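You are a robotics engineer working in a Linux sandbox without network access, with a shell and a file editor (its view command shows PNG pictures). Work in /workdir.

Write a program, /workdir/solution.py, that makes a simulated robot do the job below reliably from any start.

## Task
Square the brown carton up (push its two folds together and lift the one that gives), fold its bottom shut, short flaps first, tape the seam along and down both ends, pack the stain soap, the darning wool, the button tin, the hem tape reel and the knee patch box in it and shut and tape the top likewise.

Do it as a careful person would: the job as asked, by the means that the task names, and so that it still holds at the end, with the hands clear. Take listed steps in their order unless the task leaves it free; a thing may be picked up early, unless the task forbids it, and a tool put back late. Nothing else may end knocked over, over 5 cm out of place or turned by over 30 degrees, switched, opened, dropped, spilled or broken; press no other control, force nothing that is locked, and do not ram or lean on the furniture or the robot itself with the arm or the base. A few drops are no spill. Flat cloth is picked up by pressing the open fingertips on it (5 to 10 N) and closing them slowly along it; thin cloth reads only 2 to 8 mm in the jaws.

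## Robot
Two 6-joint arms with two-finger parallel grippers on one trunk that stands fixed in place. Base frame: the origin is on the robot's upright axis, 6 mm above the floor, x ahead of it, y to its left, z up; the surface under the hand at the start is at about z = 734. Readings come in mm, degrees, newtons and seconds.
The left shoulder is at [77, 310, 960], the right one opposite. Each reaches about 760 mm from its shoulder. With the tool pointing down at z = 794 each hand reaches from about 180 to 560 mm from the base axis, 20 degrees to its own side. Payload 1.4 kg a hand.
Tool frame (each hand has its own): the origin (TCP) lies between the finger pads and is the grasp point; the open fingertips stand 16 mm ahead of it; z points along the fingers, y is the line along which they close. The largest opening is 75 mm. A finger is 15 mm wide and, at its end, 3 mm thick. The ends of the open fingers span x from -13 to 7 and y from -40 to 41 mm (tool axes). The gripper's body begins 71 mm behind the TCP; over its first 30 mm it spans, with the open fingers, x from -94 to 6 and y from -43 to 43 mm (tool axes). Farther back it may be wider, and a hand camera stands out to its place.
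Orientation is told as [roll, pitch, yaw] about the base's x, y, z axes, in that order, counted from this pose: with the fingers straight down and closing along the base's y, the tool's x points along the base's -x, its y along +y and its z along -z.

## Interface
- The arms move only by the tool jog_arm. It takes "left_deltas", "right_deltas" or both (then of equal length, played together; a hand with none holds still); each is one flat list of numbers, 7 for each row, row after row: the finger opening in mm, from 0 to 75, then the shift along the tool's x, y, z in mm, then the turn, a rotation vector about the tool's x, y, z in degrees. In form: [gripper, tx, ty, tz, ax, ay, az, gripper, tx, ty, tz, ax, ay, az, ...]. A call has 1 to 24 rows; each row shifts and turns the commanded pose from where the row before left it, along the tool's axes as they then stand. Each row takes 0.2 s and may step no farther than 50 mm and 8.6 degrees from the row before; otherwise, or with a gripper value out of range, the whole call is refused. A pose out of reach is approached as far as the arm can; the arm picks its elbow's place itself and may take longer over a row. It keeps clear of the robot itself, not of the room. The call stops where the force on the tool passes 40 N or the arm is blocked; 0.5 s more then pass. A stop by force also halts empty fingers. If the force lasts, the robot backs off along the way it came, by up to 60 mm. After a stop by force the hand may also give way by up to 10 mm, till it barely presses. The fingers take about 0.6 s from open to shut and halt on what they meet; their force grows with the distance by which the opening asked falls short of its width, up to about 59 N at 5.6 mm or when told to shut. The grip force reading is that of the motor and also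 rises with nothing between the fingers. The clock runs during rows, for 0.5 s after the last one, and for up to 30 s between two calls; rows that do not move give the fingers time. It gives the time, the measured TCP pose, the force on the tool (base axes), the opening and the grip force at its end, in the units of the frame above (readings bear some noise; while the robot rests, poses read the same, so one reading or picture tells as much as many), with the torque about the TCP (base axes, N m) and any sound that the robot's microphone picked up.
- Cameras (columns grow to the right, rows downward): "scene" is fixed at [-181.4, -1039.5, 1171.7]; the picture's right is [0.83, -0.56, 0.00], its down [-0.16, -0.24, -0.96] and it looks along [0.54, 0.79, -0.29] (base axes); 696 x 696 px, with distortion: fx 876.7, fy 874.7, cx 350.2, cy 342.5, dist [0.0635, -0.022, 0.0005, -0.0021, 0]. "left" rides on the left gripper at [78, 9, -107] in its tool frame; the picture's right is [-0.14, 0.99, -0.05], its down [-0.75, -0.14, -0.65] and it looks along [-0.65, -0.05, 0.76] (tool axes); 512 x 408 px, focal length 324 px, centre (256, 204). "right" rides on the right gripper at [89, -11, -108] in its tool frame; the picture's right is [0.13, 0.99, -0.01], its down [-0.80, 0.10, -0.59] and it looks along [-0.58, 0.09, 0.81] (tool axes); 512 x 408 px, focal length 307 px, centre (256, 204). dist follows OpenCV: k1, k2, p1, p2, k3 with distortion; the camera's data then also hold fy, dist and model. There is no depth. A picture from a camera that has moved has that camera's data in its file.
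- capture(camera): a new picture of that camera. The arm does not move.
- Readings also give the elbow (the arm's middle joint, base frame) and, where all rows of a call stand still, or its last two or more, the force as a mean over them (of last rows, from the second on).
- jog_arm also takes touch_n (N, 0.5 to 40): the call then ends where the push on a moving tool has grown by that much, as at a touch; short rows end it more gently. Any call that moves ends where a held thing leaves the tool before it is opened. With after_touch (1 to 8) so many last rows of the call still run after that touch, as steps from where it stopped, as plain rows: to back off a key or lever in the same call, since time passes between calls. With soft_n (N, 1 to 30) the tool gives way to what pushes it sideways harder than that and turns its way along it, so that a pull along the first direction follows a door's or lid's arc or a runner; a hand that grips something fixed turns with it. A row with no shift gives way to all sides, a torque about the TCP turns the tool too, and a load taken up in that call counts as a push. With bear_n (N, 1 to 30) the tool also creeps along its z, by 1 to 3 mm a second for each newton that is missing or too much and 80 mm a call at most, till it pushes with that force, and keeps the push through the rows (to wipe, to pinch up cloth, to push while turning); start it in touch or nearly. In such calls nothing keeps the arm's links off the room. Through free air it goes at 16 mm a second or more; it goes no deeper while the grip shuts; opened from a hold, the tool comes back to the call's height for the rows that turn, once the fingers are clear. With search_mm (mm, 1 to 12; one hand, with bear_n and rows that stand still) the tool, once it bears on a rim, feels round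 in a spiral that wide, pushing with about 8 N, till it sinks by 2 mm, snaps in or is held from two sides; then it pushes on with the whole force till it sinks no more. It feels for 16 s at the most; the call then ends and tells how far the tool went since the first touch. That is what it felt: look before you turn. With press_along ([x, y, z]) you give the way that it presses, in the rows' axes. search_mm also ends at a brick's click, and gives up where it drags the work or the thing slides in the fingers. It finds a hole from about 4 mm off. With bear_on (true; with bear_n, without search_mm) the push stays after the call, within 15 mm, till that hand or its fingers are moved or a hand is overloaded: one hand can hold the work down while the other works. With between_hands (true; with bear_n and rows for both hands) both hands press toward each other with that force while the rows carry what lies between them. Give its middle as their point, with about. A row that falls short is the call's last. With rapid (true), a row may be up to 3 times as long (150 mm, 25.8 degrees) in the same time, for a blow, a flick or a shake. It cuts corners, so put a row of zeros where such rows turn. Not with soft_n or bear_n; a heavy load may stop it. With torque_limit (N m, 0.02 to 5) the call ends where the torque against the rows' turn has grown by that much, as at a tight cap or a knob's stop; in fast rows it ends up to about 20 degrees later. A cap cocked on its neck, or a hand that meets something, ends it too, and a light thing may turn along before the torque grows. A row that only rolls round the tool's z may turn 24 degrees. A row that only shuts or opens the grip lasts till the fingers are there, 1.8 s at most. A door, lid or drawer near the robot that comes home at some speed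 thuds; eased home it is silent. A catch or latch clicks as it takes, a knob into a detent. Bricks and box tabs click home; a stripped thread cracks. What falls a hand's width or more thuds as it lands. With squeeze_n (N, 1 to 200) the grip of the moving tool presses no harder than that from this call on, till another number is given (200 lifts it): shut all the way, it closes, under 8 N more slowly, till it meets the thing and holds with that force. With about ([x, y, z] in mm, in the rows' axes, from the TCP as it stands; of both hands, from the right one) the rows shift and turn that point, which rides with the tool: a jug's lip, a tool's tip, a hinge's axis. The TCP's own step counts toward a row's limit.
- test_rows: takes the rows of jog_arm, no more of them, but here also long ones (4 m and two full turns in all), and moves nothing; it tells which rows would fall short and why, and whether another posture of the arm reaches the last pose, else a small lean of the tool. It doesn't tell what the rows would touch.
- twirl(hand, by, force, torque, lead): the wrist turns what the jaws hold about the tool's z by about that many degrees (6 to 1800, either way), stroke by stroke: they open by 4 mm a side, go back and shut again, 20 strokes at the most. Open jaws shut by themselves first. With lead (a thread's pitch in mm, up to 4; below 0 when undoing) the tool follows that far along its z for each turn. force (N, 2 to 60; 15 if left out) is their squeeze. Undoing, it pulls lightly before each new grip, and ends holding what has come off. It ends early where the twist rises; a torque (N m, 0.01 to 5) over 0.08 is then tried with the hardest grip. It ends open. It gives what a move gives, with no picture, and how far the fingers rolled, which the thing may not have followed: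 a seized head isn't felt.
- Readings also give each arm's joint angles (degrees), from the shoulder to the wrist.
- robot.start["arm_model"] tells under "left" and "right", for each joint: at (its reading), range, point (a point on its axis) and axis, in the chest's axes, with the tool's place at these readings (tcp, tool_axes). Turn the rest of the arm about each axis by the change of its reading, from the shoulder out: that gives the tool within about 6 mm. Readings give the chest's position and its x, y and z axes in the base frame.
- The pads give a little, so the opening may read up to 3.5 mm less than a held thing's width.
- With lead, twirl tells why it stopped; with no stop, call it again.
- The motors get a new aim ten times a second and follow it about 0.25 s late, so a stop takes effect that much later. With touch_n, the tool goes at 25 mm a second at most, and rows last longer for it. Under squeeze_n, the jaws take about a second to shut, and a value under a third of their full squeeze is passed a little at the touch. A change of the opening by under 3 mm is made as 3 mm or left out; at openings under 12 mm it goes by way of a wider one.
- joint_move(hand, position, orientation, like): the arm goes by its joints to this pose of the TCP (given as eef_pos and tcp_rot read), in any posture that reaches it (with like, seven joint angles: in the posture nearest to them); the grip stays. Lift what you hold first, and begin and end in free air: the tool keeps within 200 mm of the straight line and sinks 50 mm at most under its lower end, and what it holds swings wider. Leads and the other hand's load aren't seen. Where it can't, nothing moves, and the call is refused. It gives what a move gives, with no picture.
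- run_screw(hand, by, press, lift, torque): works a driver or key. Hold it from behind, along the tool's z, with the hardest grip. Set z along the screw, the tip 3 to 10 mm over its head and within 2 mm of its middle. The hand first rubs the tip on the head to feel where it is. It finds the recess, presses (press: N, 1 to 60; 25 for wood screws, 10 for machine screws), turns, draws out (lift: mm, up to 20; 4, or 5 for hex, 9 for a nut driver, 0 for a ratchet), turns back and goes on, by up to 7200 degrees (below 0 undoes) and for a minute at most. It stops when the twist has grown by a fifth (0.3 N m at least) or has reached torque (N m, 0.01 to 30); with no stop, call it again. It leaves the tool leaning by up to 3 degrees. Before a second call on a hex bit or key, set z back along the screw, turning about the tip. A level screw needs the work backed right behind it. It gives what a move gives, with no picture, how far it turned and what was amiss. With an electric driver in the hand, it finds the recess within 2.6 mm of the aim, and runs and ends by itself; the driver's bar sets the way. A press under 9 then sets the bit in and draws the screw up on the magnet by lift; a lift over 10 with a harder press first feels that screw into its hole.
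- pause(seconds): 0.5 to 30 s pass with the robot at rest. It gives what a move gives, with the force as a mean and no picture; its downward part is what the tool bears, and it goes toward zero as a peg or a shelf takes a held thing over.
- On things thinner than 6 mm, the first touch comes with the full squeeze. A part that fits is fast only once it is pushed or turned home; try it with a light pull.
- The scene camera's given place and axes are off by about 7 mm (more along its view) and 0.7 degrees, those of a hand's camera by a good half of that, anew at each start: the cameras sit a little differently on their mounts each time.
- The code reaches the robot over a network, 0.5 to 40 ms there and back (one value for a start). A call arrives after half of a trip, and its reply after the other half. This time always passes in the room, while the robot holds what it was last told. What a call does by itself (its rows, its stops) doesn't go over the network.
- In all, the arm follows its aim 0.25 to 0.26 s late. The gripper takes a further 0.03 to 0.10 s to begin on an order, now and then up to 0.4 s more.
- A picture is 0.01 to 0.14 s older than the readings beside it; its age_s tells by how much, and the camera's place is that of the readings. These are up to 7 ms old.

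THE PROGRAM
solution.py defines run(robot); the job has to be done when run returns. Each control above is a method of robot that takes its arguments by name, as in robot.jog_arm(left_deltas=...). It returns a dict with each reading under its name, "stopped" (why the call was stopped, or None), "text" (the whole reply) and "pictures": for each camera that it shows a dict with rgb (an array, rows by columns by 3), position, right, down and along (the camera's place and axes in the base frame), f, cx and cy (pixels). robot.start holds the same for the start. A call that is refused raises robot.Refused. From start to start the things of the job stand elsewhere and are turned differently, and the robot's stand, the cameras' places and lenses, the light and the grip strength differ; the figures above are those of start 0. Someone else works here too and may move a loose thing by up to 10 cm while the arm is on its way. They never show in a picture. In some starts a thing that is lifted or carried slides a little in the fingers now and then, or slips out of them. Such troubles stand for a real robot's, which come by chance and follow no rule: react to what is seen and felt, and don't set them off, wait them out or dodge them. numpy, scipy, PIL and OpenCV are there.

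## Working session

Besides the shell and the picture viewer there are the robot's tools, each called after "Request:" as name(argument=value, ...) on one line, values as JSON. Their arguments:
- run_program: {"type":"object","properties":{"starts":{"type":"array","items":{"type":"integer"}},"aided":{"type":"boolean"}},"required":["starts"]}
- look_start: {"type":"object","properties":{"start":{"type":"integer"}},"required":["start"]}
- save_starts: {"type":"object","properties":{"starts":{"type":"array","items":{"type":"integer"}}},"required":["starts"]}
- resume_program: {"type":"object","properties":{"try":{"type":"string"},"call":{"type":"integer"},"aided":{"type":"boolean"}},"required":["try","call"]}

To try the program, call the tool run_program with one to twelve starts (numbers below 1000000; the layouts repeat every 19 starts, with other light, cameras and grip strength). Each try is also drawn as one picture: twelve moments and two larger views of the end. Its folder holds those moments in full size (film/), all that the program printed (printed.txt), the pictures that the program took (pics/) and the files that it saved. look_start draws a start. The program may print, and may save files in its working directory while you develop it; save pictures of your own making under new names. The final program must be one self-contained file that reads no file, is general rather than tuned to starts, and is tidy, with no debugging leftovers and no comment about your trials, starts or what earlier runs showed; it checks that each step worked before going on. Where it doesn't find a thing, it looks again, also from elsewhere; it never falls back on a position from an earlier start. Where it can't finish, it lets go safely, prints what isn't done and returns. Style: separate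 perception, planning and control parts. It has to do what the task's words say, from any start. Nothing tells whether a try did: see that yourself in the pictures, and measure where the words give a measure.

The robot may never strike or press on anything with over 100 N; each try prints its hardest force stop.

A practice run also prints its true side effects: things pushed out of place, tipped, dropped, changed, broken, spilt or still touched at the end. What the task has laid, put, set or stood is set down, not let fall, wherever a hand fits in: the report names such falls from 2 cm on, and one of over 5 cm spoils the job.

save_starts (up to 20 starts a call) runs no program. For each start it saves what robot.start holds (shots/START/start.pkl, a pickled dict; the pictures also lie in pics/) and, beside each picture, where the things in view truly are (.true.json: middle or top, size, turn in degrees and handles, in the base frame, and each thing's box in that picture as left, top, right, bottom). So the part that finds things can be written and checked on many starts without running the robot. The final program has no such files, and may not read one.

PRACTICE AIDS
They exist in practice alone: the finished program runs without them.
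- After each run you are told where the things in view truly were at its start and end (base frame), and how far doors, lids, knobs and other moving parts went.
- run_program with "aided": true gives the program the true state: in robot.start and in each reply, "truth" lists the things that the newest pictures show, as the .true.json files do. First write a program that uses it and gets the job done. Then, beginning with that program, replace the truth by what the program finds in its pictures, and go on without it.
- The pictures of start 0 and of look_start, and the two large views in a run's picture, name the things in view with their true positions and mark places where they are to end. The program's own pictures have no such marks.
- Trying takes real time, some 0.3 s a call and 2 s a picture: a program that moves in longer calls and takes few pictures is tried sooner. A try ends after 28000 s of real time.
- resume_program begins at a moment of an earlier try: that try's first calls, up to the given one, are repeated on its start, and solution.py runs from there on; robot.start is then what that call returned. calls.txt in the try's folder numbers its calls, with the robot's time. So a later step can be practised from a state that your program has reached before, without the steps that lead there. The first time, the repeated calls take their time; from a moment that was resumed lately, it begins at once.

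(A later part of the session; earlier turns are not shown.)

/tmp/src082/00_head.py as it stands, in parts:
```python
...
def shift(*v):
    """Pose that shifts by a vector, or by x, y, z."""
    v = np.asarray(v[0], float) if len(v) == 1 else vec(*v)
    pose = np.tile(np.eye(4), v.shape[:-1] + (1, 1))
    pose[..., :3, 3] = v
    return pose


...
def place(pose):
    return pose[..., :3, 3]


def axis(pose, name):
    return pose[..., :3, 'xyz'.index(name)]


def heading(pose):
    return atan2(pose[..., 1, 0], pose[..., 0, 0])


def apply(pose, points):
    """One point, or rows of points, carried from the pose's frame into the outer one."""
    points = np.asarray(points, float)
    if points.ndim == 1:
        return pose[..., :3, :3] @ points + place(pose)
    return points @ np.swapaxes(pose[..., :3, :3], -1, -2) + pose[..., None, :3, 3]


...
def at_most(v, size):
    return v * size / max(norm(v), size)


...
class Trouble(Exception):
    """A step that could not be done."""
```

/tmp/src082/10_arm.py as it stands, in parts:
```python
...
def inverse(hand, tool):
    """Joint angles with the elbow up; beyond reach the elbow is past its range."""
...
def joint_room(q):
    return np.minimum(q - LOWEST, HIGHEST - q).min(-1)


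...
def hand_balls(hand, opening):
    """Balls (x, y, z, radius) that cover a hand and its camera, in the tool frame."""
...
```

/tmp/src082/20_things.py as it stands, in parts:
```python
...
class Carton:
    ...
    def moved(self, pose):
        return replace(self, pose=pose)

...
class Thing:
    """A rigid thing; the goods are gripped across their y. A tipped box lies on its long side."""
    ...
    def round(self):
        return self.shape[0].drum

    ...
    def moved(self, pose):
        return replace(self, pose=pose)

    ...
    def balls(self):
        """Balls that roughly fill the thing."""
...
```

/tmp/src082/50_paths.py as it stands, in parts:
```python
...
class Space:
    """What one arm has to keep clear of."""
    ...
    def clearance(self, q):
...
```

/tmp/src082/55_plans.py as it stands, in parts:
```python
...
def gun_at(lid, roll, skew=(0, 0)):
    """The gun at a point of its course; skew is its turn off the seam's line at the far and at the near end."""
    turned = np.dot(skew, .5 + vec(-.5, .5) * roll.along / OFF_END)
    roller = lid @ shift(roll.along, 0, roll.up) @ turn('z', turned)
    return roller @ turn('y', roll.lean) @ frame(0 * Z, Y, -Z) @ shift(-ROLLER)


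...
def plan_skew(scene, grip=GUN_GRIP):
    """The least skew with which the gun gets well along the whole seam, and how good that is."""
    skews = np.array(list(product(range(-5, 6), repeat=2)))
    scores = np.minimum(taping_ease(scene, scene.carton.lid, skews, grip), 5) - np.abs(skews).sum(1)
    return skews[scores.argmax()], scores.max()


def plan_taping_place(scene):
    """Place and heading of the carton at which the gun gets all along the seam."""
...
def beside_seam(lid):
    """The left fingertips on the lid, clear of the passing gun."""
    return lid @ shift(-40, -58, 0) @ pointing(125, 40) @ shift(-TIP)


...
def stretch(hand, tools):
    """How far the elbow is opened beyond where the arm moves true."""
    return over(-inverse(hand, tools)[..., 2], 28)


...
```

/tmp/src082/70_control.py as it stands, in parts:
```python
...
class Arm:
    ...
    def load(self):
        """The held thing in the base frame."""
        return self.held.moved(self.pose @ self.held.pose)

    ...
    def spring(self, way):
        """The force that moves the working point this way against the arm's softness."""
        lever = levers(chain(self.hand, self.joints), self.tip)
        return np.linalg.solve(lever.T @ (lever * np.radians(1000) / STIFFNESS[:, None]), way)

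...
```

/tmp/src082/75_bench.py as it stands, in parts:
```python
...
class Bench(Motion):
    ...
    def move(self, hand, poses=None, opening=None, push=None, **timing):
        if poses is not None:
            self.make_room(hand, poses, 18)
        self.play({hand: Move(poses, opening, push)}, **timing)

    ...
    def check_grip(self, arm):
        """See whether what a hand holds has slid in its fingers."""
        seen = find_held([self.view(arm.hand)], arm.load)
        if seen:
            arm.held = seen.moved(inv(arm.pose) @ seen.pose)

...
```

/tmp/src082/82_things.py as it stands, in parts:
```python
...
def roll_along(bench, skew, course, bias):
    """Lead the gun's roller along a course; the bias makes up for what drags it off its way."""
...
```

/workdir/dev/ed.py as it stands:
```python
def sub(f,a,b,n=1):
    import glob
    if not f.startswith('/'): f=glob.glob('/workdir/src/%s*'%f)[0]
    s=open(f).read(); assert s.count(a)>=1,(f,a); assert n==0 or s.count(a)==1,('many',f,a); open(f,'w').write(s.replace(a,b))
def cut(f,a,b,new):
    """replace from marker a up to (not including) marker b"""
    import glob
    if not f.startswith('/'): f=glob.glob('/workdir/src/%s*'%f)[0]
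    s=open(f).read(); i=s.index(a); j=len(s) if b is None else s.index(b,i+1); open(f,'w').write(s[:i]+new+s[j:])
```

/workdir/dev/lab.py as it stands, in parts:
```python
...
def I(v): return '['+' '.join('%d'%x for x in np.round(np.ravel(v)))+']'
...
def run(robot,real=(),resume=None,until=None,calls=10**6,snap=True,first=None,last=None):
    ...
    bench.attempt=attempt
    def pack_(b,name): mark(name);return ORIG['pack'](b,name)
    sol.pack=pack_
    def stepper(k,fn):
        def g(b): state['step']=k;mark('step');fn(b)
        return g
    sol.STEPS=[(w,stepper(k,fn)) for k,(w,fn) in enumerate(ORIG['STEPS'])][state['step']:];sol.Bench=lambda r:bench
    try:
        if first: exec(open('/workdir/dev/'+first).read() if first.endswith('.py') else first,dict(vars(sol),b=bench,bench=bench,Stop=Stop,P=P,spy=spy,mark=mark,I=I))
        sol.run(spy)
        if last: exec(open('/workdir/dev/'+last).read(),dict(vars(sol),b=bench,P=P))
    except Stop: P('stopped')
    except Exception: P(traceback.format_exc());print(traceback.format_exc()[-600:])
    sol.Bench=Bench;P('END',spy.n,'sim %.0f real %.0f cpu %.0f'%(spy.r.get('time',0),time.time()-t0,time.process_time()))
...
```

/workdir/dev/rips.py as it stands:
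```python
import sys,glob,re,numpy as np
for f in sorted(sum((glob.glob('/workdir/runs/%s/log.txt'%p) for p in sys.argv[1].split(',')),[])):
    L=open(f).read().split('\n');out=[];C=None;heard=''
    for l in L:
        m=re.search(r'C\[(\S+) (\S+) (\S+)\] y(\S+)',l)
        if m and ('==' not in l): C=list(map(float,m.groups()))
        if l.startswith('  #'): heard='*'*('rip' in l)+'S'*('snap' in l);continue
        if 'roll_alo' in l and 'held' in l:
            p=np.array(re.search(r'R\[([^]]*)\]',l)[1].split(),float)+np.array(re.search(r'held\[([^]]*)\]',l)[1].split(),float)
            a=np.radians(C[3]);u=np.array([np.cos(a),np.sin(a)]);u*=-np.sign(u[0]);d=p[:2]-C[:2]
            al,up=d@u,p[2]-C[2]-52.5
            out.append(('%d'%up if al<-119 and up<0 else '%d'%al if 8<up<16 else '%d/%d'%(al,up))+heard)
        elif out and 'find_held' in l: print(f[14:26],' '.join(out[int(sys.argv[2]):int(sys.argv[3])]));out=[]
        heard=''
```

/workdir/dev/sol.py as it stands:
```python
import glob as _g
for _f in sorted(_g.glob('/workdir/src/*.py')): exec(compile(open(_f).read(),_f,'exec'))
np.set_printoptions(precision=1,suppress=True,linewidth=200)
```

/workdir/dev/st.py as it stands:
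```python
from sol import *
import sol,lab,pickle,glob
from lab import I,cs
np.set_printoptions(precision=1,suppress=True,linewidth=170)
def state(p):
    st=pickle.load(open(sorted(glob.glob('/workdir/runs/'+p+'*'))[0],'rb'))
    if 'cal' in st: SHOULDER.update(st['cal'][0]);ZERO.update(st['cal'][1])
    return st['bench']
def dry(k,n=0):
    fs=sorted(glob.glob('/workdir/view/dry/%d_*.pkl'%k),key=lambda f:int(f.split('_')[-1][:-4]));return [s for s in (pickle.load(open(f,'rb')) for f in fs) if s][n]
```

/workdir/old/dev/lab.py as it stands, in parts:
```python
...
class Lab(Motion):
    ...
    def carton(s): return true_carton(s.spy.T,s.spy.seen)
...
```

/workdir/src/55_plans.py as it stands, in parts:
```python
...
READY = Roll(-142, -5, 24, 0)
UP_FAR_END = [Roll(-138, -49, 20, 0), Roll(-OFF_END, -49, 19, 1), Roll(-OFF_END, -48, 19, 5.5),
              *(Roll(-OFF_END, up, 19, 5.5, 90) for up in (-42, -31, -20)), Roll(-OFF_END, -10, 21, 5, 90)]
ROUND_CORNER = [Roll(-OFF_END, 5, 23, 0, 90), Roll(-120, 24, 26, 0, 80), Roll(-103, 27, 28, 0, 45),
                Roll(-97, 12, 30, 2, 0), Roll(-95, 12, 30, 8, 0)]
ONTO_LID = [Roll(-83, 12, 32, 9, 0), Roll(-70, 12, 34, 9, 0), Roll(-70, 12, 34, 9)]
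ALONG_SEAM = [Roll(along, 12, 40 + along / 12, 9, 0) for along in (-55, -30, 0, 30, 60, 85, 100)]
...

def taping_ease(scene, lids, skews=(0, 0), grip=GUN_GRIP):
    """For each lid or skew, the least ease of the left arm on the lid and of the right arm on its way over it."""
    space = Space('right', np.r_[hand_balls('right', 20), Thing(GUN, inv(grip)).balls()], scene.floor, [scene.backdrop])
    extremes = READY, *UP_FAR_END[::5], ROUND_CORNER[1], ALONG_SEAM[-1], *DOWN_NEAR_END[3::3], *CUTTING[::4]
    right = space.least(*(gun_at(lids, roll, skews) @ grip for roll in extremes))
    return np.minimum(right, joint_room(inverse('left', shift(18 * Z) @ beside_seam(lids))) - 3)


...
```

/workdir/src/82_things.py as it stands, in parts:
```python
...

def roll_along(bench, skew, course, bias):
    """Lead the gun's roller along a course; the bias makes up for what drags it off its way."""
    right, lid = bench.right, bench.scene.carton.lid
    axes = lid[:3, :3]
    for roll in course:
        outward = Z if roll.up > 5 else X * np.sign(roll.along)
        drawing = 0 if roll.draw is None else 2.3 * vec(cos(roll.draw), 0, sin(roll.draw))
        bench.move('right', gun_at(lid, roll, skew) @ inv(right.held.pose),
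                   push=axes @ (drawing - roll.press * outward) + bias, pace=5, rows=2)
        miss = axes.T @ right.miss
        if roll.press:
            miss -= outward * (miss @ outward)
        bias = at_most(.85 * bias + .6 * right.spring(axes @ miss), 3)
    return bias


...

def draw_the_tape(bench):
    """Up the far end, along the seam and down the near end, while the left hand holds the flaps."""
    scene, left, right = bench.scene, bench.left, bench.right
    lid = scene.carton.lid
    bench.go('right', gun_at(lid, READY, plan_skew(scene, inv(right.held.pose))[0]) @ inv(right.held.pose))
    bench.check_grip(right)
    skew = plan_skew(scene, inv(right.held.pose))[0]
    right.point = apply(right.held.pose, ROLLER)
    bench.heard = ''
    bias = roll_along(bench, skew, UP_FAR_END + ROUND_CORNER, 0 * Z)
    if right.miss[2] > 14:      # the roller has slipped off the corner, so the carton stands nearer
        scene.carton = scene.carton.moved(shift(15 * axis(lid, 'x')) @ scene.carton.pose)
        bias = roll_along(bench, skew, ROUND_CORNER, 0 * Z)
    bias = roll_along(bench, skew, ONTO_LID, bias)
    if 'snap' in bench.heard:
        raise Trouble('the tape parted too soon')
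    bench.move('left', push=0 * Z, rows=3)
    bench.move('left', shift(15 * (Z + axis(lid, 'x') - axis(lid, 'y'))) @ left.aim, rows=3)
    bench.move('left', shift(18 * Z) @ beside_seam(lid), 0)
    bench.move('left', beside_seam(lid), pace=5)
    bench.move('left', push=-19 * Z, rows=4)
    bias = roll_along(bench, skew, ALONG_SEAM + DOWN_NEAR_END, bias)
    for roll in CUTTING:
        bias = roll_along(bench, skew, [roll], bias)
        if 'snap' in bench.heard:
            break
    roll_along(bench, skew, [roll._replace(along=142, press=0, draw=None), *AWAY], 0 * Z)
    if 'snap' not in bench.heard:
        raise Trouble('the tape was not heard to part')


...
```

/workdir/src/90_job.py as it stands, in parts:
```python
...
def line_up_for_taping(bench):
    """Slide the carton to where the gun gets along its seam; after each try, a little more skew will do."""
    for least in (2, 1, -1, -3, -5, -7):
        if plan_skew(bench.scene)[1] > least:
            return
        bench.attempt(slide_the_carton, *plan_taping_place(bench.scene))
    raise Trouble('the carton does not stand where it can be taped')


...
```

```bash
cd /workdir && d=$(ls -d runs/* | tail -1); echo $d; sed -n '/find_held/,$p' $d/log.txt | sed 's/roll_alo:[0-9]* //; s/R\[[^]]*\] //; s/g22 held\[[^]]*\]//' | cut -c1-150
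```

```text
runs/097_start144
321 == find_held [588 -201 1064] y-2 (0.5s) 
      true [590 -200 1063] y1 was [593 -199 1056] y-3
TEST 7 5.5 19
321 m[3 -3 -1] F[1 0 4]  T[-139 -6 -5] lean 23 yaw 2 roll -2
the right arm cannot reach
HEARD ''
TEST 5 3 19
321 m[3 -3 -1] F[1 0 4]  T[-139 -6 -5] lean 23 yaw 2 roll -2
the right arm cannot reach
HEARD ''
TEST 5 5.5 19
321 m[3 -3 -1] F[1 0 4]  T[-139 -6 -5] lean 23 yaw 2 roll -2
the right arm cannot reach
HEARD ''
TEST 5 9 19
321 m[3 -3 -1] F[1 0 4]  T[-139 -6 -5] lean 23 yaw 2 roll -2
the right arm cannot reach
HEARD ''
TEST 0 1.5 19
322 m[1 -3 -5] F[2 1 2]  T[-143 -10 -58] lean 18 yaw 1 roll -3
323 C[460 -195 865] y178 t0 sq88 u[91 90 92 90] m[0 -3 -4] F[-1 0 3]  T[-134 -10 -59] lean 20 yaw -1 roll -2
324 m[0 -3 -4] F[-1 0 3]  T[-131 -9 -58] lean 19 yaw -1 roll -2
325 m[1 -6 -4] F[-2 -1 6]  T[-131 -9 -52] lean 19 yaw -1 roll -2
326 m[4 -4 -7] F[0 0 4]  T[-129 -12 -38] lean 19 yaw 0 roll -3
327 m[5 -5 -5] F[0 0 3]  T[-129 -12 -29] lean 19 yaw -1 roll -3
327 m[5 -5 -5] F[0 0 3]  T[-129 -12 -29] lean 19 yaw -1 roll -3
the right arm cannot reach
HEARD ''
TEST 0 3 19
328 m[2 -4 1] F[0 0 4]  T[-145 -11 -63] lean 19 yaw -1 roll -3
329 m[1 -5 -7] F[0 0 3]  T[-131 -9 -56] lean 19 yaw -1 roll -2
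330 m[1 -4 -4] F[-2 0 3]  T[-134 -10 -57] lean 20 yaw -1 roll -2
331 m[3 -5 -12] F[-2 0 4]  T[-130 -10 -44] lean 19 yaw -3 roll -2
332 m[5 -5 -6] F[-2 0 5]  T[-129 -12 -39] lean 19 yaw -1 roll -3
333 m[6 -6 -2] F[-1 0 3]  T[-126 -12 -32] lean 18 yaw -1 roll -3
333 m[6 -6 -2] F[-1 0 3]  T[-126 -12 -32] lean 18 yaw -1 roll -3
the right arm cannot reach
HEARD ''
TEST 0 5.5 19
334 m[2 -4 2] F[0 -1 5]  T[-145 -11 -64] lean 19 yaw -1 roll -3
335 m[2 -6 -8] F[0 0 3]  T[-131 -12 -55] lean 19 yaw -1 roll -3
336 m[2 -6 -5] F[-5 -1 4]  T[-132 -12 -57] lean 19 yaw 0 roll -3
337 m[3 -6 -6] F[-5 -1 6]  T[-131 -12 -51] lean 19 yaw 0 roll -3
338 m[6 -5 -7] F[-3 0 5]  T[-128 -12 -38] lean 19 yaw 0 roll -3
339 m[6 -6 -1] F[-1 0 4]  T[-127 -11 -33] lean 18 yaw -1 roll -3
339 m[6 -6 -1] F[-1 0 4]  T[-127 -11 -33] lean 18 yaw -1 roll -3
the right arm cannot reach
HEARD ''
340 back_off:65 C[460 -195 865] y178 t0 sq88 u[91 82 92 84] L[467 -199 934] m[-1 -4 -9] F[0 0 -3] g20
341 back_off:69 C[448 -182 865] y180 t0 sq87 u[91 53 92 53] L[470 -199 986] m[-2 1 0] F[-2 2 1] g20
342 back_off:65 m[3 -3 -1] F[5 1 3] 
343 back_off:69 m[6 -3 -12] F[1 0 4] 
stopped
END 343 sim 734 real 139 cpu 3
```

```bash
cd /workdir && cat dev/skews.py | head -20; cat > dev/leans.py <<'E'
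from lab import *
import re
R=[]
for d in sorted(glob.glob('/workdir/runs/08[13]_start*')):
    for n in re.findall(r'MARK (\d+) tape_the_seam',open(d+'/log.txt').read()):
        st=pickle.load(open(d+'/s_%04d.pkl'%int(n),'rb'));s=st['bench']['scene']
        for h in HANDS: SHOULDER[h],ZERO[h]=st['cal'][0][h],st['cal'][1][h]
        sk=plan_skew(s)[0]
        space = Space('right', np.r_[hand_balls('right', 20), Thing(GUN, inv(GUN_GRIP)).balls()], s.floor, [s.backdrop])
        ups=(-55,-49,-42,-31,-20,-10,5);leans=(9,11,13,15,17,19,21,23)
        q=np.array([[inverse('right',gun_at(s.carton.lid,Roll(-OFF_END,u,l,0),sk)@GUN_GRIP) for l in leans] for u in ups])
        R.append([joint_room(q),space.clearance(q)])
R=np.array(R);print(leans,ups);print(I(q[1,5]),I(q[1,2]),I(q[5,6]),LOWEST,HIGHEST);print(np.median(R[:,0],0).round());print(R[:,0].min(0).round());print(R[:,1].min(0).round())
E
dev/py dev/leans.py
```

```text
from st import *
import sys,re
for d in sorted(sum((glob.glob('/workdir/runs/%s'%p) for p in sys.argv[1].split(',')),[])):
    L=open(d+'/log.txt').read().split('\n');c=None
    for f in sorted(glob.glob(d+'/d_*')):
        if 'still_there' in f or 'find_carton' in f: prev=f if 'find_carton' in f else prev if c else None;c=1
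        if 'find_held' not in f: continue
        (v,g),t=pickle.load(open(f,'rb'))
        n=int(f.split('d_')[1][:4])
        if g.name!=GUN or not any(l.startswith('%d roll_alo'%(n+k)) for l in L for k in (1,2)): continue
        C=pickle.load(open(prev,'rb'))[1];W=C.wall(max(SHORT,key=lambda k:C.wall(k)[0,3]))
        a=lambda P,w:90-acos(axis(P,'z')@w)
        rips=''.join('*' if any(l.startswith('  # %d '%k) and 'rip' in l for l in L) else '.' for k in range(n+1,n+16))
        F=[re.search(r'F\[(\S+)',l)[1] for l in L for k in range(n+3,n+8) if l.startswith('%d roll_alo'%k)]
        print(d[-12:],n,'to wall true %.1f believed %.1f | to seam %.1f | roll %.1f'%(a(t.pose,axis(W,'y')),a(g.pose,axis(W,'y')),a(t.pose,-axis(C.lid,'x')),a(t.pose,Z)),rips,*F)
(9, 11, 13, 15, 17, 19, 21, 23) (-55, -49, -42, -31, -20, -10, 5)
[-2 56 -39 69 61 77] [-2 74 -81 98 61 78] [-2 52 -40 72 61 77] [-140.  -88.  -66.  -88.  -88. -118.] [140. 118.  85.  88.  88. 118.]
[[-29. -19.  -2.  14.  22.  26.  27.  27.]
 [-31. -21. -11.  12.  21.  25.  27.  27.]
 [-34. -24. -13.   9.  19.  24.  26.  27.]
 [-37. -27. -17.   4.  16.  22.  26.  27.]
 [-41. -31. -20.  -8.  12.  19.  24.  26.]
 [-44. -34. -24. -14.   8.  16.  21.  25.]
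 [-50. -40. -29. -19.  -2.  11.  17.  22.]]
[[-43. -33. -22. -12.  12.  20.  24.  24.]
 [-45. -34. -24. -13.   9.  19.  24.  24.]
 [-47. -37. -27. -16.   5.  17.  22.  24.]
 [-52. -42. -31. -21. -11.  12.  19.  24.]
 [-57. -47. -36. -26. -16.   5.  16.  21.]
 [-61. -51. -41. -31. -21. -10.  13.  19.]
 [-69. -59. -49. -38. -28. -18.   1.  14.]]
[[45. 28. 12. 16. 20. 24. 28. 30.]
 [44. 38. 14. 18. 23. 27. 31. 30.]
 [44. 43. 17. 21. 25. 30. 31. 30.]
 [42. 42. 31. 26. 30. 33. 31. 30.]
 [42. 41. 41. 30. 35. 34. 31. 30.]
 [41. 40. 40. 34. 39. 34. 32. 31.]
 [39. 39. 39. 38. 38. 36. 32. 31.]]
```

```bash
cd /workdir && dev/py dev/skews.py '081*,083*'; python3 dev/rips.py '081*,083*' 1 13
```

```text
081_start134 313 to wall true 3.6 believed 2.6 | to seam 1.0 | roll -3.0 ....**....*..*. -6 -5 -5 -4 -4
081_start134 832 to wall true -1.4 believed -3.3 | to seam 1.2 | roll -2.0 ...**.....*.... -6 -5 -4 -4 -4
081_start135 303 to wall true 0.5 believed 1.1 | to seam -0.5 | roll -3.1 ....**....*..*. -5 -5 -5 -4 -3
081_start135 787 to wall true -0.2 believed -0.7 | to seam 1.1 | roll -2.0 ...*.*....*..*. -6 -5 -5 -4 -3
081_start136 326 to wall true 2.6 believed 2.0 | to seam 0.2 | roll -2.0 ....*.....*..*. -5 -5 -4 -4 -4
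081_start136 810 to wall true -1.3 believed -2.6 | to seam 1.3 | roll -2.1 ...*.*....*..*. -6 -4 -5 -4 -4
081_start137 303 to wall true 1.3 believed 1.1 | to seam -0.1 | roll -1.0 ....**....*..*. -6 -5 -5 -4 -4
081_start137 824 to wall true -1.2 believed -2.0 | to seam 0.5 | roll -1.0 ...*.*....*..*. -6 -6 -5 -5 -5
081_start138 320 to wall true 2.1 believed 2.9 | to seam -0.5 | roll -2.0 ....**....*.*.. -6 -5 -5 -5 -4
081_start138 829 to wall true -3.1 believed -2.1 | to seam -0.6 | roll -2.0 ...*.*....*..*. -5 -4 -4 -3 -4
081_start139 303 to wall true 2.3 believed 2.8 | to seam -0.3 | roll -1.1 ....**....*.... -5 -4 -4 -3 -3
081_start139 817 to wall true -1.9 believed -1.7 | to seam 0.5 | roll -1.0 ...*.**...*..*. -4 -3 -4 -3 -3
081_start140 318 to wall true 3.3 believed 2.3 | to seam 0.7 | roll -4.0 ....*.*...*..*. -5 -4 -4 -4 -3
081_start140 881 to wall true -1.5 believed -2.9 | to seam 1.0 | roll -3.0 ...*.*....*..*. -5 -4 -5 -4 -4
081_start141 314 to wall true 4.0 believed 2.8 | to seam 1.5 | roll -1.1 ....*.*...*..*. -5 -4 -4 -4 -3
081_start141 844 to wall true -1.5 believed -1.6 | to seam 1.0 | roll -1.0 ...**.....*..*. -5 -4 -4 -4 -3
083_start144 321 to wall true 3.0 believed 0.5 | to seam 0.5 | roll -5.1 ............... -5 -5 -4 -5 -4
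083_start144 825 to wall true -1.9 believed -1.8 | to seam 0.5 | roll -1.0 ...*.**...*..*. -5 -3 -3 -2 -3
083_start148 325 to wall true 1.1 believed 0.1 | to seam -1.5 | roll -5.0 ..........*..*. -5 -4 -4 -3 -3
083_start148 896 to wall true -1.2 believed -2.6 | to seam 1.3 | roll -3.0 ...*.*....*.... -4 -4 -4 -3 -3
081_start134 -46 -45 -35 -24* -16* -12 -125/4 -117/27 -84/20 -79* -81 -80
081_start134 -51 -51 -25* -18* -12 -16 -128 -117/24 -87/18 -79* -79 -77
081_start135 -46 -46 -38 -25* -4* 0 -121/5 -112/28 -83/21 -78* -79 -77
081_start135 -49 -49 -30* -21 -7* -17 -124/3 -117/24 -87/19 -80* -80 -79
081_start136 -56 -55 -47 -30* -21 -24 -2 -120/20 -90 -88* -88 -85
081_start136 -56 -55 -31* -28 -13* -16 -129/4 -119/24 -85/20 -77* -78 -77
081_start137 -51 -50 -40 -27* -11* -14 -126/4 -116/24 -84/18 -82* -82 -82
081_start137 -55 -54 -32* -20 -10* -16 -127 -115/22 -84/19 -78* -79 -77
081_start138 -46 -45 -34 -23* -11* -13 -121/6 -110/25 -81/19 -73* -73 -72*
081_start138 -51 -51 -27* -20 -1* -11 -122/5 -115/27 -82/18 -77* -78 -76
081_start139 -52 -49 -36 -25* -7* -18 -123/5 -118/23 -89 -86* -87 -86
081_start139 -51 -51 -36* -32 -5* -19* -127/4 -120/20 -88 -86* -87 -85
081_start140 -44 -43 -34 -32* -25 -10* -126/7 -117/21 -80/18 -78* -77 -77
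081_start140 -45 -46 -33* -33 -13* -15 -127/7 -116/25 -82/18 -77* -77 -77
081_start141 -47 -46 -35 -21* -15 -14* -124/4 -117/22 -87/20 -82* -83 -82
081_start141 -49 -48 -32* -17* -5 -16 -124/6 -118/29 -85/21 -77* -79 -76
083_start144 -45 -43 -38 -21 -25 -9 -125/3 -121/27 -89/17 -82 -84 -82
083_start144 -56 -56 -30* -29 -11* -20* -132/3 -122/18 -93 -92* -93 -91
083_start148 -41 -42 -27 -36 -27 -120/2 -125/5 -118/28 -84/16 -81* -82 -81
083_start148 -52 -53 -42* -30 -14* -18 -130/7 -119/20 -86 -82* -81 -81
```

```bash
cd /workdir && cat > dev/leans2.py <<'E'
from lab import *
import re
for d in sorted(glob.glob('/workdir/runs/08[13]_start*')):
    for n in re.findall(r'MARK (\d+) tape_the_seam',open(d+'/log.txt').read()):
        st=pickle.load(open(d+'/s_%04d.pkl'%int(n),'rb'));s=st['bench']['scene']
        for h in HANDS: SHOULDER[h],ZERO[h]=st['cal'][0][h],st['cal'][1][h]
        sk=plan_skew(s)[0]
        space = Space('right', np.r_[hand_balls('right', 20), Thing(GUN, inv(GUN_GRIP)).balls()], s.floor, [s.backdrop])
        lids=shift(vec(0,-10,-20,-30),0,0)@s.carton.lid
        near=[ALONG_SEAM[-1], *DOWN_NEAR_END[3::3], *CUTTING[::4]]
        q=np.array([inverse('right',gun_at(lids,r,sk)@GUN_GRIP) for r in near])
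        print(d[-3:],I(place(s.carton.pose)),'%.0f'%heading(s.carton.pose),sk,'room',I(joint_room(q).min(0)),'clear',I(space.clearance(q).min(0)),'left',I(joint_room(inverse('left', shift(18 * Z) @ beside_seam(lids)))),I(q[joint_room(q)[:,0].argmin(),0]),'plan',I(plan_taping_place(s)))
E
dev/py dev/leans2.py
```

```text
134 [459 -195 857] 173 [0 0] room [14 13 13 14] clear [22 15 7 0] left [29 33 38 42] [-10 -52 71 29 62 85] plan [459 -188 175]
134 [476 -181 783] 179 [0 0] room [8 7 6 5] clear [17 10 5 1] left [45 49 52 56] [-13 -22 77 8 66 68] plan [478 -184 181]
135 [453 -186 867] 174 [0 0] room [16 16 16 17] clear [15 14 4 -5] left [41 44 48 51] [-11 -58 69 36 63 87] plan [459 -193 174]
135 [474 -171 793] -180 [0 0] room [11 10 10 9] clear [24 22 20 10] left [54 58 61 63] [-15 -25 74 19 69 63] plan [478 -188 180]
136 [459 -199 863] 174 [0 2] room [14 10 1 -8] clear [6 6 7 8] left [36 40 43 47] [-25 -46 55 70 74 41] plan [463 -200 175]
136 [483 -189 789] 179 [0 0] room [12 11 11 11] clear [21 20 14 8] left [46 50 53 56] [-20 -23 73 25 72 47] plan [488 -195 180]
137 [453 -189 871] 171 [0 0] room [13 13 13 11] clear [13 8 -1 -11] left [39 43 46 49] [0 -65 72 27 52 98] plan [458 -189 174]
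137 [469 -189 797] 178 [0 0] room [9 9 8 8] clear [16 15 10 1] left [52 55 58 61] [-16 -31 76 22 67 61] plan [473 -181 182]
138 [450 -193 856] 175 [0 0] room [16 16 17 7] clear [15 14 6 0] left [41 45 48 51] [-16 -51 69 43 66 70] plan [457 -195 176]
138 [482 -187 780] 179 [0 0] room [9 8 8 7] clear [28 22 16 10] left [45 49 52 55] [-16 -20 76 12 67 62] plan [486 -191 180]
139 [461 -201 858] 172 [0 0] room [14 14 14 15] clear [10 10 5 -4] left [15 21 27 32] [-13 -58 71 33 63 85] plan [456 -190 176]
139 [486 -174 783] -179 [0 0] room [11 10 10 9] clear [29 23 16 10] left [40 44 48 51] [-15 -18 74 15 68 59] plan [487 -184 182]
140 [445 -154 869] -179 [0 0] room [19 18 18 18] clear [24 24 17 10] left [55 58 60 63] [-9 -48 66 40 66 76] plan [449 -167 177]
140 [462 -164 795] -178 [0 0] room [11 10 10 9] clear [24 19 11 2] left [58 61 64 67] [-14 -24 74 23 68 60] plan [460 -156 184]
141 [444 -152 862] -180 [0 0] room [16 15 15 7] clear [11 11 11 3] left [59 62 65 67] [-15 -53 58 59 72 63] plan [457 -172 177]
141 [481 -179 786] -179 [0 0] room [15 14 14 13] clear [27 20 13 8] left [52 55 58 61] [-23 -26 65 47 73 40] plan [479 -174 182]
144 [460 -195 860] 178 [-2  0] room [18 18 11 4] clear [28 27 25 17] left [37 41 44 47] [-21 -41 56 64 70 49] plan [457 -184 176]
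144 [474 -156 785] -177 [0 0] room [12 10 9 8] clear [27 20 15 10] left [58 61 64 67] [-11 -16 73 13 68 60] plan [470 -164 183]
148 [479 -204 864] 172 [-2  0] room [17 16 15 15] clear [33 32 24 16] left [1 13 20 26] [-8 -41 68 20 60 88] plan [465 -170 173]
148 [449 -166 789] -177 [0 0] room [12 11 10 9] clear [9 5 1 -6] left [60 63 66 68] [-14 -20 73 25 69 53] plan [457 -169 183]
```

```bash
cd /workdir && cat > /tmp/e.py <<'E'
import sys; sys.path.insert(0,'/workdir/dev')
from ed import *
sub('55','''UP_FAR_END = [Roll(-138, -49, 20, 0), Roll(-OFF_END, -49, 19, 1), Roll(-OFF_END, -48, 19, 5.5),
              *(Roll(-OFF_END, up, 19, 5.5, 90) for up in (-42, -31, -20)), Roll(-OFF_END, -10, 21, 5, 90)]
ROUND_CORNER = [Roll(-OFF_END, 5, 23, 0, 90), Roll(-120, 24, 26, 0, 80), Roll(-103, 27, 28, 0, 45),
                Roll(-97, 12, 30, 2, 0), Roll(-95, 12, 30, 8, 0)]
''','''ONTO_FAR_END = [Roll(-138, -49, 16, 0), Roll(-OFF_END, -49, 14, 1), Roll(-OFF_END, -48, 14, 7)]
UP_FAR_END = [Roll(-OFF_END, -42, 14, 7), Roll(-OFF_END, -36, 15, 7, 90), Roll(-OFF_END, -28, 16, 7, 90),
              Roll(-OFF_END, -19, 18, 7, 90), Roll(-OFF_END, -10, 21, 6, 90)]
ROUND_CORNER = [Roll(-OFF_END, 5, 23, 0, 90), Roll(-120, 24, 26, 0, 80), Roll(-106, 25, 28, 0, 80),
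                Roll(-97, 12, 30, 2), Roll(-95, 12, 30, 8)]
''')
sub('55','''    extremes = READY, *UP_FAR_END[::5], ROUND_CORNER[1], ALONG_SEAM[-1], *DOWN_NEAR_END[3::3], *CUTTING[::4]
''','''    extremes = (READY, ONTO_FAR_END[0]._replace(lean=20), UP_FAR_END[3]._replace(lean=19), ROUND_CORNER[1],
                ALONG_SEAM[-1], *DOWN_NEAR_END[3::3], *CUTTING[::4])
''')
sub('55','''def taping_ease(''','''def hand_at(lid, roll, skew, held):
    """The tool at a point of the gun's course; the gun leans more wherever the arm would have to stretch."""
    tools = gun_at(lid, roll._replace(lean=roll.lean + np.arange(0, 10, .5)), skew) @ inv(held.pose)
    return tools[np.minimum(inverse('right', tools)[:, 2], LOWEST[2] + 15).argmax()]


def taping_ease(''')
sub('82','''def roll_along(bench, skew, course, bias):
    """Lead the gun's roller along a course; the bias makes up for what drags it off its way."""
    right, lid = bench.right, bench.scene.carton.lid
    axes = lid[:3, :3]
    for roll in course:
        outward = Z if roll.up > 5 else X * np.sign(roll.along)
        drawing = 0 if roll.draw is None else 2.3 * vec(cos(roll.draw), 0, sin(roll.draw))
        bench.move('right', gun_at(lid, roll, skew) @ inv(right.held.pose),
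                   push=axes @ (drawing - roll.press * outward) + bias, pace=5, rows=2)
        miss = axes.T @ right.miss
        if roll.press:
            miss -= outward * (miss @ outward)
        bias = at_most(.85 * bias + .6 * right.spring(axes @ miss), 3)
    return bias
''','''def roll_along(bench, skew, course, bias):
    """Lead the gun's roller along a course; the bias makes up for what drags it off its way."""
    scene, right = bench.scene, bench.right
    axes = scene.carton.lid[:3, :3]
    for roll in course:
        outward = axes @ (Z if roll.up > 5 else X * np.sign(roll.along))
        drawing = 0 if roll.draw is None else 2.3 * axes @ vec(cos(roll.draw), 0, sin(roll.draw))
        bench.move('right', hand_at(scene.carton.lid, roll, skew, right.held),
                   push=drawing - roll.press * outward + bias, pace=5, rows=2)
        beyond = outward * (right.miss @ outward) * (roll.press > 0)
        bias = at_most(.85 * bias + .6 * right.spring(right.miss - beyond), 3)
        if roll.along == -OFF_END and roll.press > 6:       # the roller feels where the wall truly is
            scene.carton = scene.carton.moved(shift(-at_most(.7 * beyond, 3) * (1 - Z)) @ scene.carton.pose)
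    return bias
''')
sub('82','''def draw_the_tape(bench):
    """Up the far end, along the seam and down the near end, while the left hand holds the flaps."""
    scene, left, right = bench.scene, bench.left, bench.right
    lid = scene.carton.lid
    bench.go('right', gun_at(lid, READY, plan_skew(scene, inv(right.held.pose))[0]) @ inv(right.held.pose))
    bench.check_grip(right)
    skew = plan_skew(scene, inv(right.held.pose))[0]
    right.point = apply(right.held.pose, ROLLER)
    bench.heard = ''
    bias = roll_along(bench, skew, UP_FAR_END + ROUND_CORNER, 0 * Z)
''','''def start_the_tape(bench):
    """Roll up the far end, harder each time, till the tape is heard to unwind; gives the skew and the bias."""
    scene, right = bench.scene, bench.right
    bench.go('right', hand_at(scene.carton.lid, READY, plan_skew(scene, inv(right.held.pose))[0], right.held))
    for harder in (0, 2, 4):
        bench.check_grip(right)
        skew = plan_skew(scene, inv(right.held.pose))[0]
        right.point = apply(right.held.pose, ROLLER)
        bias = roll_along(bench, skew, ONTO_FAR_END, 0 * Z)
        bench.move('left', push=-19 * Z - (2 + harder) * axis(scene.carton.lid, 'x'), rows=2)
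        bench.heard = ''
        bias = roll_along(bench, skew, [roll._replace(press=roll.press + harder) for roll in UP_FAR_END], bias)
        bench.move('left', push=-19 * Z, rows=2)
        if 'rip' in bench.heard:
            return skew, bias
        roll_along(bench, skew, [READY], 0 * Z)
    raise Trouble('the tape does not take on the far end')


def draw_the_tape(bench):
    """Up the far end, along the seam and down the near end, while the left hand holds the flaps."""
    scene, left, right = bench.scene, bench.left, bench.right
    lid = scene.carton.lid
    skew, bias = start_the_tape(bench)
    bias = roll_along(bench, skew, ROUND_CORNER, bias)
''')
sub('82','''    bias = roll_along(bench, skew, ALONG_SEAM + DOWN_NEAR_END, bias)
    for roll in CUTTING:''','''    bias = roll_along(bench, skew, ALONG_SEAM + DOWN_NEAR_END[:-1], bias)
    too_soon = 'snap' in bench.heard
    bench.heard = ''
    for roll in DOWN_NEAR_END[-1:] + CUTTING:''')
sub('82','''    if 'snap' not in bench.heard:
        raise Trouble('the tape was not heard to part')
''','''    if too_soon or 'snap' not in bench.heard:
        raise Trouble('the tape did not part at the end of its course')
''')
sub('90','for least in (2, 1, -1, -3, -5, -7):','for least in (4, 4, 2, 0, -3, -5, -7):')
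E
python3 /tmp/e.py; grep -h -B3 snap runs/08[13]*/log.txt | grep -A1 -B1 snap | head -30 | cut -c1-100; python3 dev/rips.py '081*,083*' 20 40; cat dev/farlook.py
```

```text
350 roll_alo:71 R[337 -184 855] m[-3 3 2] F[5 0 3] g22 held[0 2 3]
  # 351 ['heard: snap']
--
--
867 roll_alo:71 R[349 -181 798] m[1 2 0] F[6 2 1] g22 held[2 2 1]
  # 868 ['heard: snap, rip']
868 roll_alo:71 R[348 -180 785] m[2 1 2] F[3 -1 5] g22 held[2 2 1]
--
870 roll_alo:71 R[331 -176 849] m[1 -2 -1] F[0 1 3] g22 held[1 1 0]
  # 871 ['heard: snap']
--
--
339 roll_alo:71 R[329 -176 869] m[-1 4 3] F[4 0 3] g22 held[0 1 2]
  # 340 ['heard: snap']
--
--
823 roll_alo:71 R[348 -175 798] m[1 3 0] F[9 5 -3] g22 held[4 0 1]
  # 824 ['heard: snap, rip, snap']
--
--
362 roll_alo:71 R[332 -189 862] m[3 3 5] F[2 -2 5] g22 held[5 -1 -3]
  # 363 ['heard: snap']
--
--
846 roll_alo:71 R[361 -193 792] m[-3 6 1] F[7 3 -1] g22 held[-1 1 2]
  # 847 ['heard: snap, rip, snap']
--
--
339 roll_alo:71 R[329 -172 867] m[0 3 8] F[-4 -5 10] g22 held[1 5 3]
  # 340 ['heard: snap']
081_start134 96* 110 119 153/-22 147/-1 136/-6 129/-15* 128/-16 128/-27* 128/-38 128/-50* 127/-56 130/-58S 146/-57 149 107/60
081_start134 89* 102* 110 138/-3 144/-6 140/-17 128/-19 127/-20* 128/-32 128/-41* 129/-54*S 143/-50 148 103/56S
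081_start135 98* 112 167/-46 161/-21 150/0 144/-11 130/-17 129/-17* 129/-29* 129/-41* 129/-53 128/-58S 146/-57 152 104/62
081_start135 95* 123/3* 180/-48 158/-9 147/-5 149/-17 129/-17 128/-18* 129/-30 127/-42 127/-51* 128/-57*S 149/-58 147 102/56
081_start136 83* 101* 106 135/-3 142/-4 141/-16 127/-29 129/-30* 128/-42* 127/-53 128/-61 127/-64S 144/-56 145/3 101/53
081_start136 88* 103* 163/-35 150/-6 149/-2 149/-14 128/-13 127/-17* 126/-28 126/-41* 126/-52 127/-60*S 147/-56 147 94/61
081_start137 89* 102* 109 138/-13 146/-13 148/-29 129/-23 127/-27* 127/-37 128/-46* 130/-57 127/-62S 143/-60 148 105/57
081_start137 86* 103* 108 136/-6 141/-5 143/-19 127/-18 127/-20* 126/-31 126/-44* 126/-51 126/-56*S 142/-57 144 101/57
081_start138 92* 107 118 149/-18 148/-8 143/-14 128/-20 127/-22* 126/-33 128/-44* 126/-56 126/-57S 151/-58 155/5 108/57
081_start138 91* 105* 166/-40 153/-13 148/-9 146/-18 127/-18 125/-19* 126/-31 126/-44* 126/-55 126/-60*S 147/-61 149 104/58
081_start139 84* 98* 107 132/-3 141/-9 134/-20 129/-28 130/-28* 129/-45* 129/-57 129/-71 128/-65S 141/-64 147/4 97/56
081_start139 82* 98* 109 137/-3 140/-9 136/-19 129/-28 129/-29* 129/-41 129/-55*S 129/-65 141/-60 144/5 96/56S
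081_start140 91* 106* 112 140/-10 145/-10 143/-20 131/-23 128/-25* 127/-37 129/-47* 128/-57 128/-62S 144/-61 150/4 102/55
081_start140 87* 104* 110 141/-10 145/-11 144/-22 128/-21 128/-22* 128/-35 128/-48* 127/-58*S 145/-56 148/3 105/53S
081_start141 90* 108 144/-24 147/-12 142/0 141/-11 129/-23 128/-25* 128/-35 129/-48* 128/-60 129/-62S 146/-55 147/7 98/57
081_start141 91* 108* 164/-35 154/-10 146/-4 146/-15 127/-15 128/-19* 127/-29 127/-42* 127/-53*S 152/-58 148/6 98/59S
083_start144 86* 103* 108 138/-5 143/-7 141/-17 130/-22 130/-27* 129/-37 129/-52* 129/-60 131/-61S 145/-62 149/7 100/57
083_start144 80* 97* 104* 123/5 147/-18 135/-22 131/-28* 130/-33 129/-44* 129/-57*S 129/-67* 140/-62 141/4 95/51S
083_start148 90* 107* 113 138/-3 143/-5 142/-15 128/-19 128/-13* 128/-26 128/-39 127/-47 127/-55 129/-54S 148/-53 153 111/56
083_start148 87* 98 103* 115 143/-11 139/-21 128/-27 128/-28* 128/-39 128/-52* 127/-61*S 133/-57 140 101/54S
import pickle
c=b.scene.carton
if c.taped:
    k=max(SHORT,key=lambda k:c.wall(k)[0,3]);vs=[]
    for h,az in (('left',38),('right',-45)):
        try: b.face(h,place(c.wall(k)),az,45,230);vs.append(b.view(h));b.park(h)
        except Trouble as t: P('farlook',t)
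    pickle.dump((vs,c,k),open('far.pkl','wb'))
```

```bash
cd /workdir && ls runs/081_start134/film runs/081_start134/pics | head -30; cat dev/legs.py; ls runs/08[13]*/far.pkl
```

```text
runs/081_start134/film:
00_0s.png
01_57s.png
02_103s.png
03_180s.png
04_292s.png
05_419s.png
06_665s.png
07_870s.png
08_1080s.png
09_1333s.png
10_1565s.png
11_1882s.png

runs/081_start134/pics:
000_left.json
000_left.png
000_right.json
000_right.png
000_scene.json
000_scene.png
006_left.json
006_left.png
008_left.json
008_left.png
010_left.json
010_left.png
013_left.json
013_left.png
015_left.json
# rectified end walls with tape (10 mm ticks): rows = bottom near leg, bottom far leg, top near leg, [top far leg]
from st import *
import sys,os
def rect(w,c,k,down=False):
    x,z=np.meshgrid(np.arange(-45,45,.5),np.arange(52.5,-50,-.5))
    p=apply(inv(w.pose)@c.wall(k),vec(x,2,-z if down else z));uv=np.float32(p[...,:2]/p[...,2:]*w.focal+w.centre)
    im=cv2.remap(w.rgb,uv[...,0],uv[...,1],cv2.INTER_LINEAR);im=np.uint8(np.clip(im*150./(1+np.median(im[...,0])),0,255));im[::20,:12]=255;return im
rows=[]
for d in sorted(glob.glob('/workdir/runs/%s_*'%sys.argv[1])):
    state(sorted(glob.glob(d+'/s_*.pkl'))[-1].split('runs/')[1]);row=[];up=False
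    for f in sorted(glob.glob(d+'/d_*find_carton.pkl')):
        (v,sc,g,*_),t=pickle.load(open(f,'rb'))
        if g[0].shut and (len(row)!=1 or g[0].pose[2,2]<0):
            c=find_carton(v,sc,g)
            if not c: continue
            row.append(rect(v[1],c,min(SHORT,key=lambda k:c.wall(k)[0,3])))
    row=(row+[np.zeros((205,180,3),np.uint8)]*3)[:3]
    if os.path.exists(d+'/far.pkl'):
        w,c=pickle.load(open(d+'/far.pkl','rb'));row.append(rect(w,c,max(SHORT,key=lambda k:c.wall(k)[0,3])))
    rows.append(np.vstack(row))
n=max(len(r) for r in rows)
cv2.imwrite('/workdir/view/a.png',np.hstack([np.pad(r,((0,n-len(r)),(0,0),(0,0))) for r in rows])[...,::-1])
runs/083_start144/far.pkl
runs/083_start148/far.pkl
```

```bash
cd /workdir && sed -i "s/w,c=pickle.load(open(d+'\/far.pkl','rb'));row.append(rect(w,c,max(SHORT,key=lambda k:c.wall(k)\[0,3\])))/vs,c,k=pickle.load(open(d+'\/far.pkl','rb'));row+=[rect(w,c,k) for w in vs[:1]]/" dev/legs.py && dev/py dev/legs.py '08[13]'
```

```text
(no output)
```

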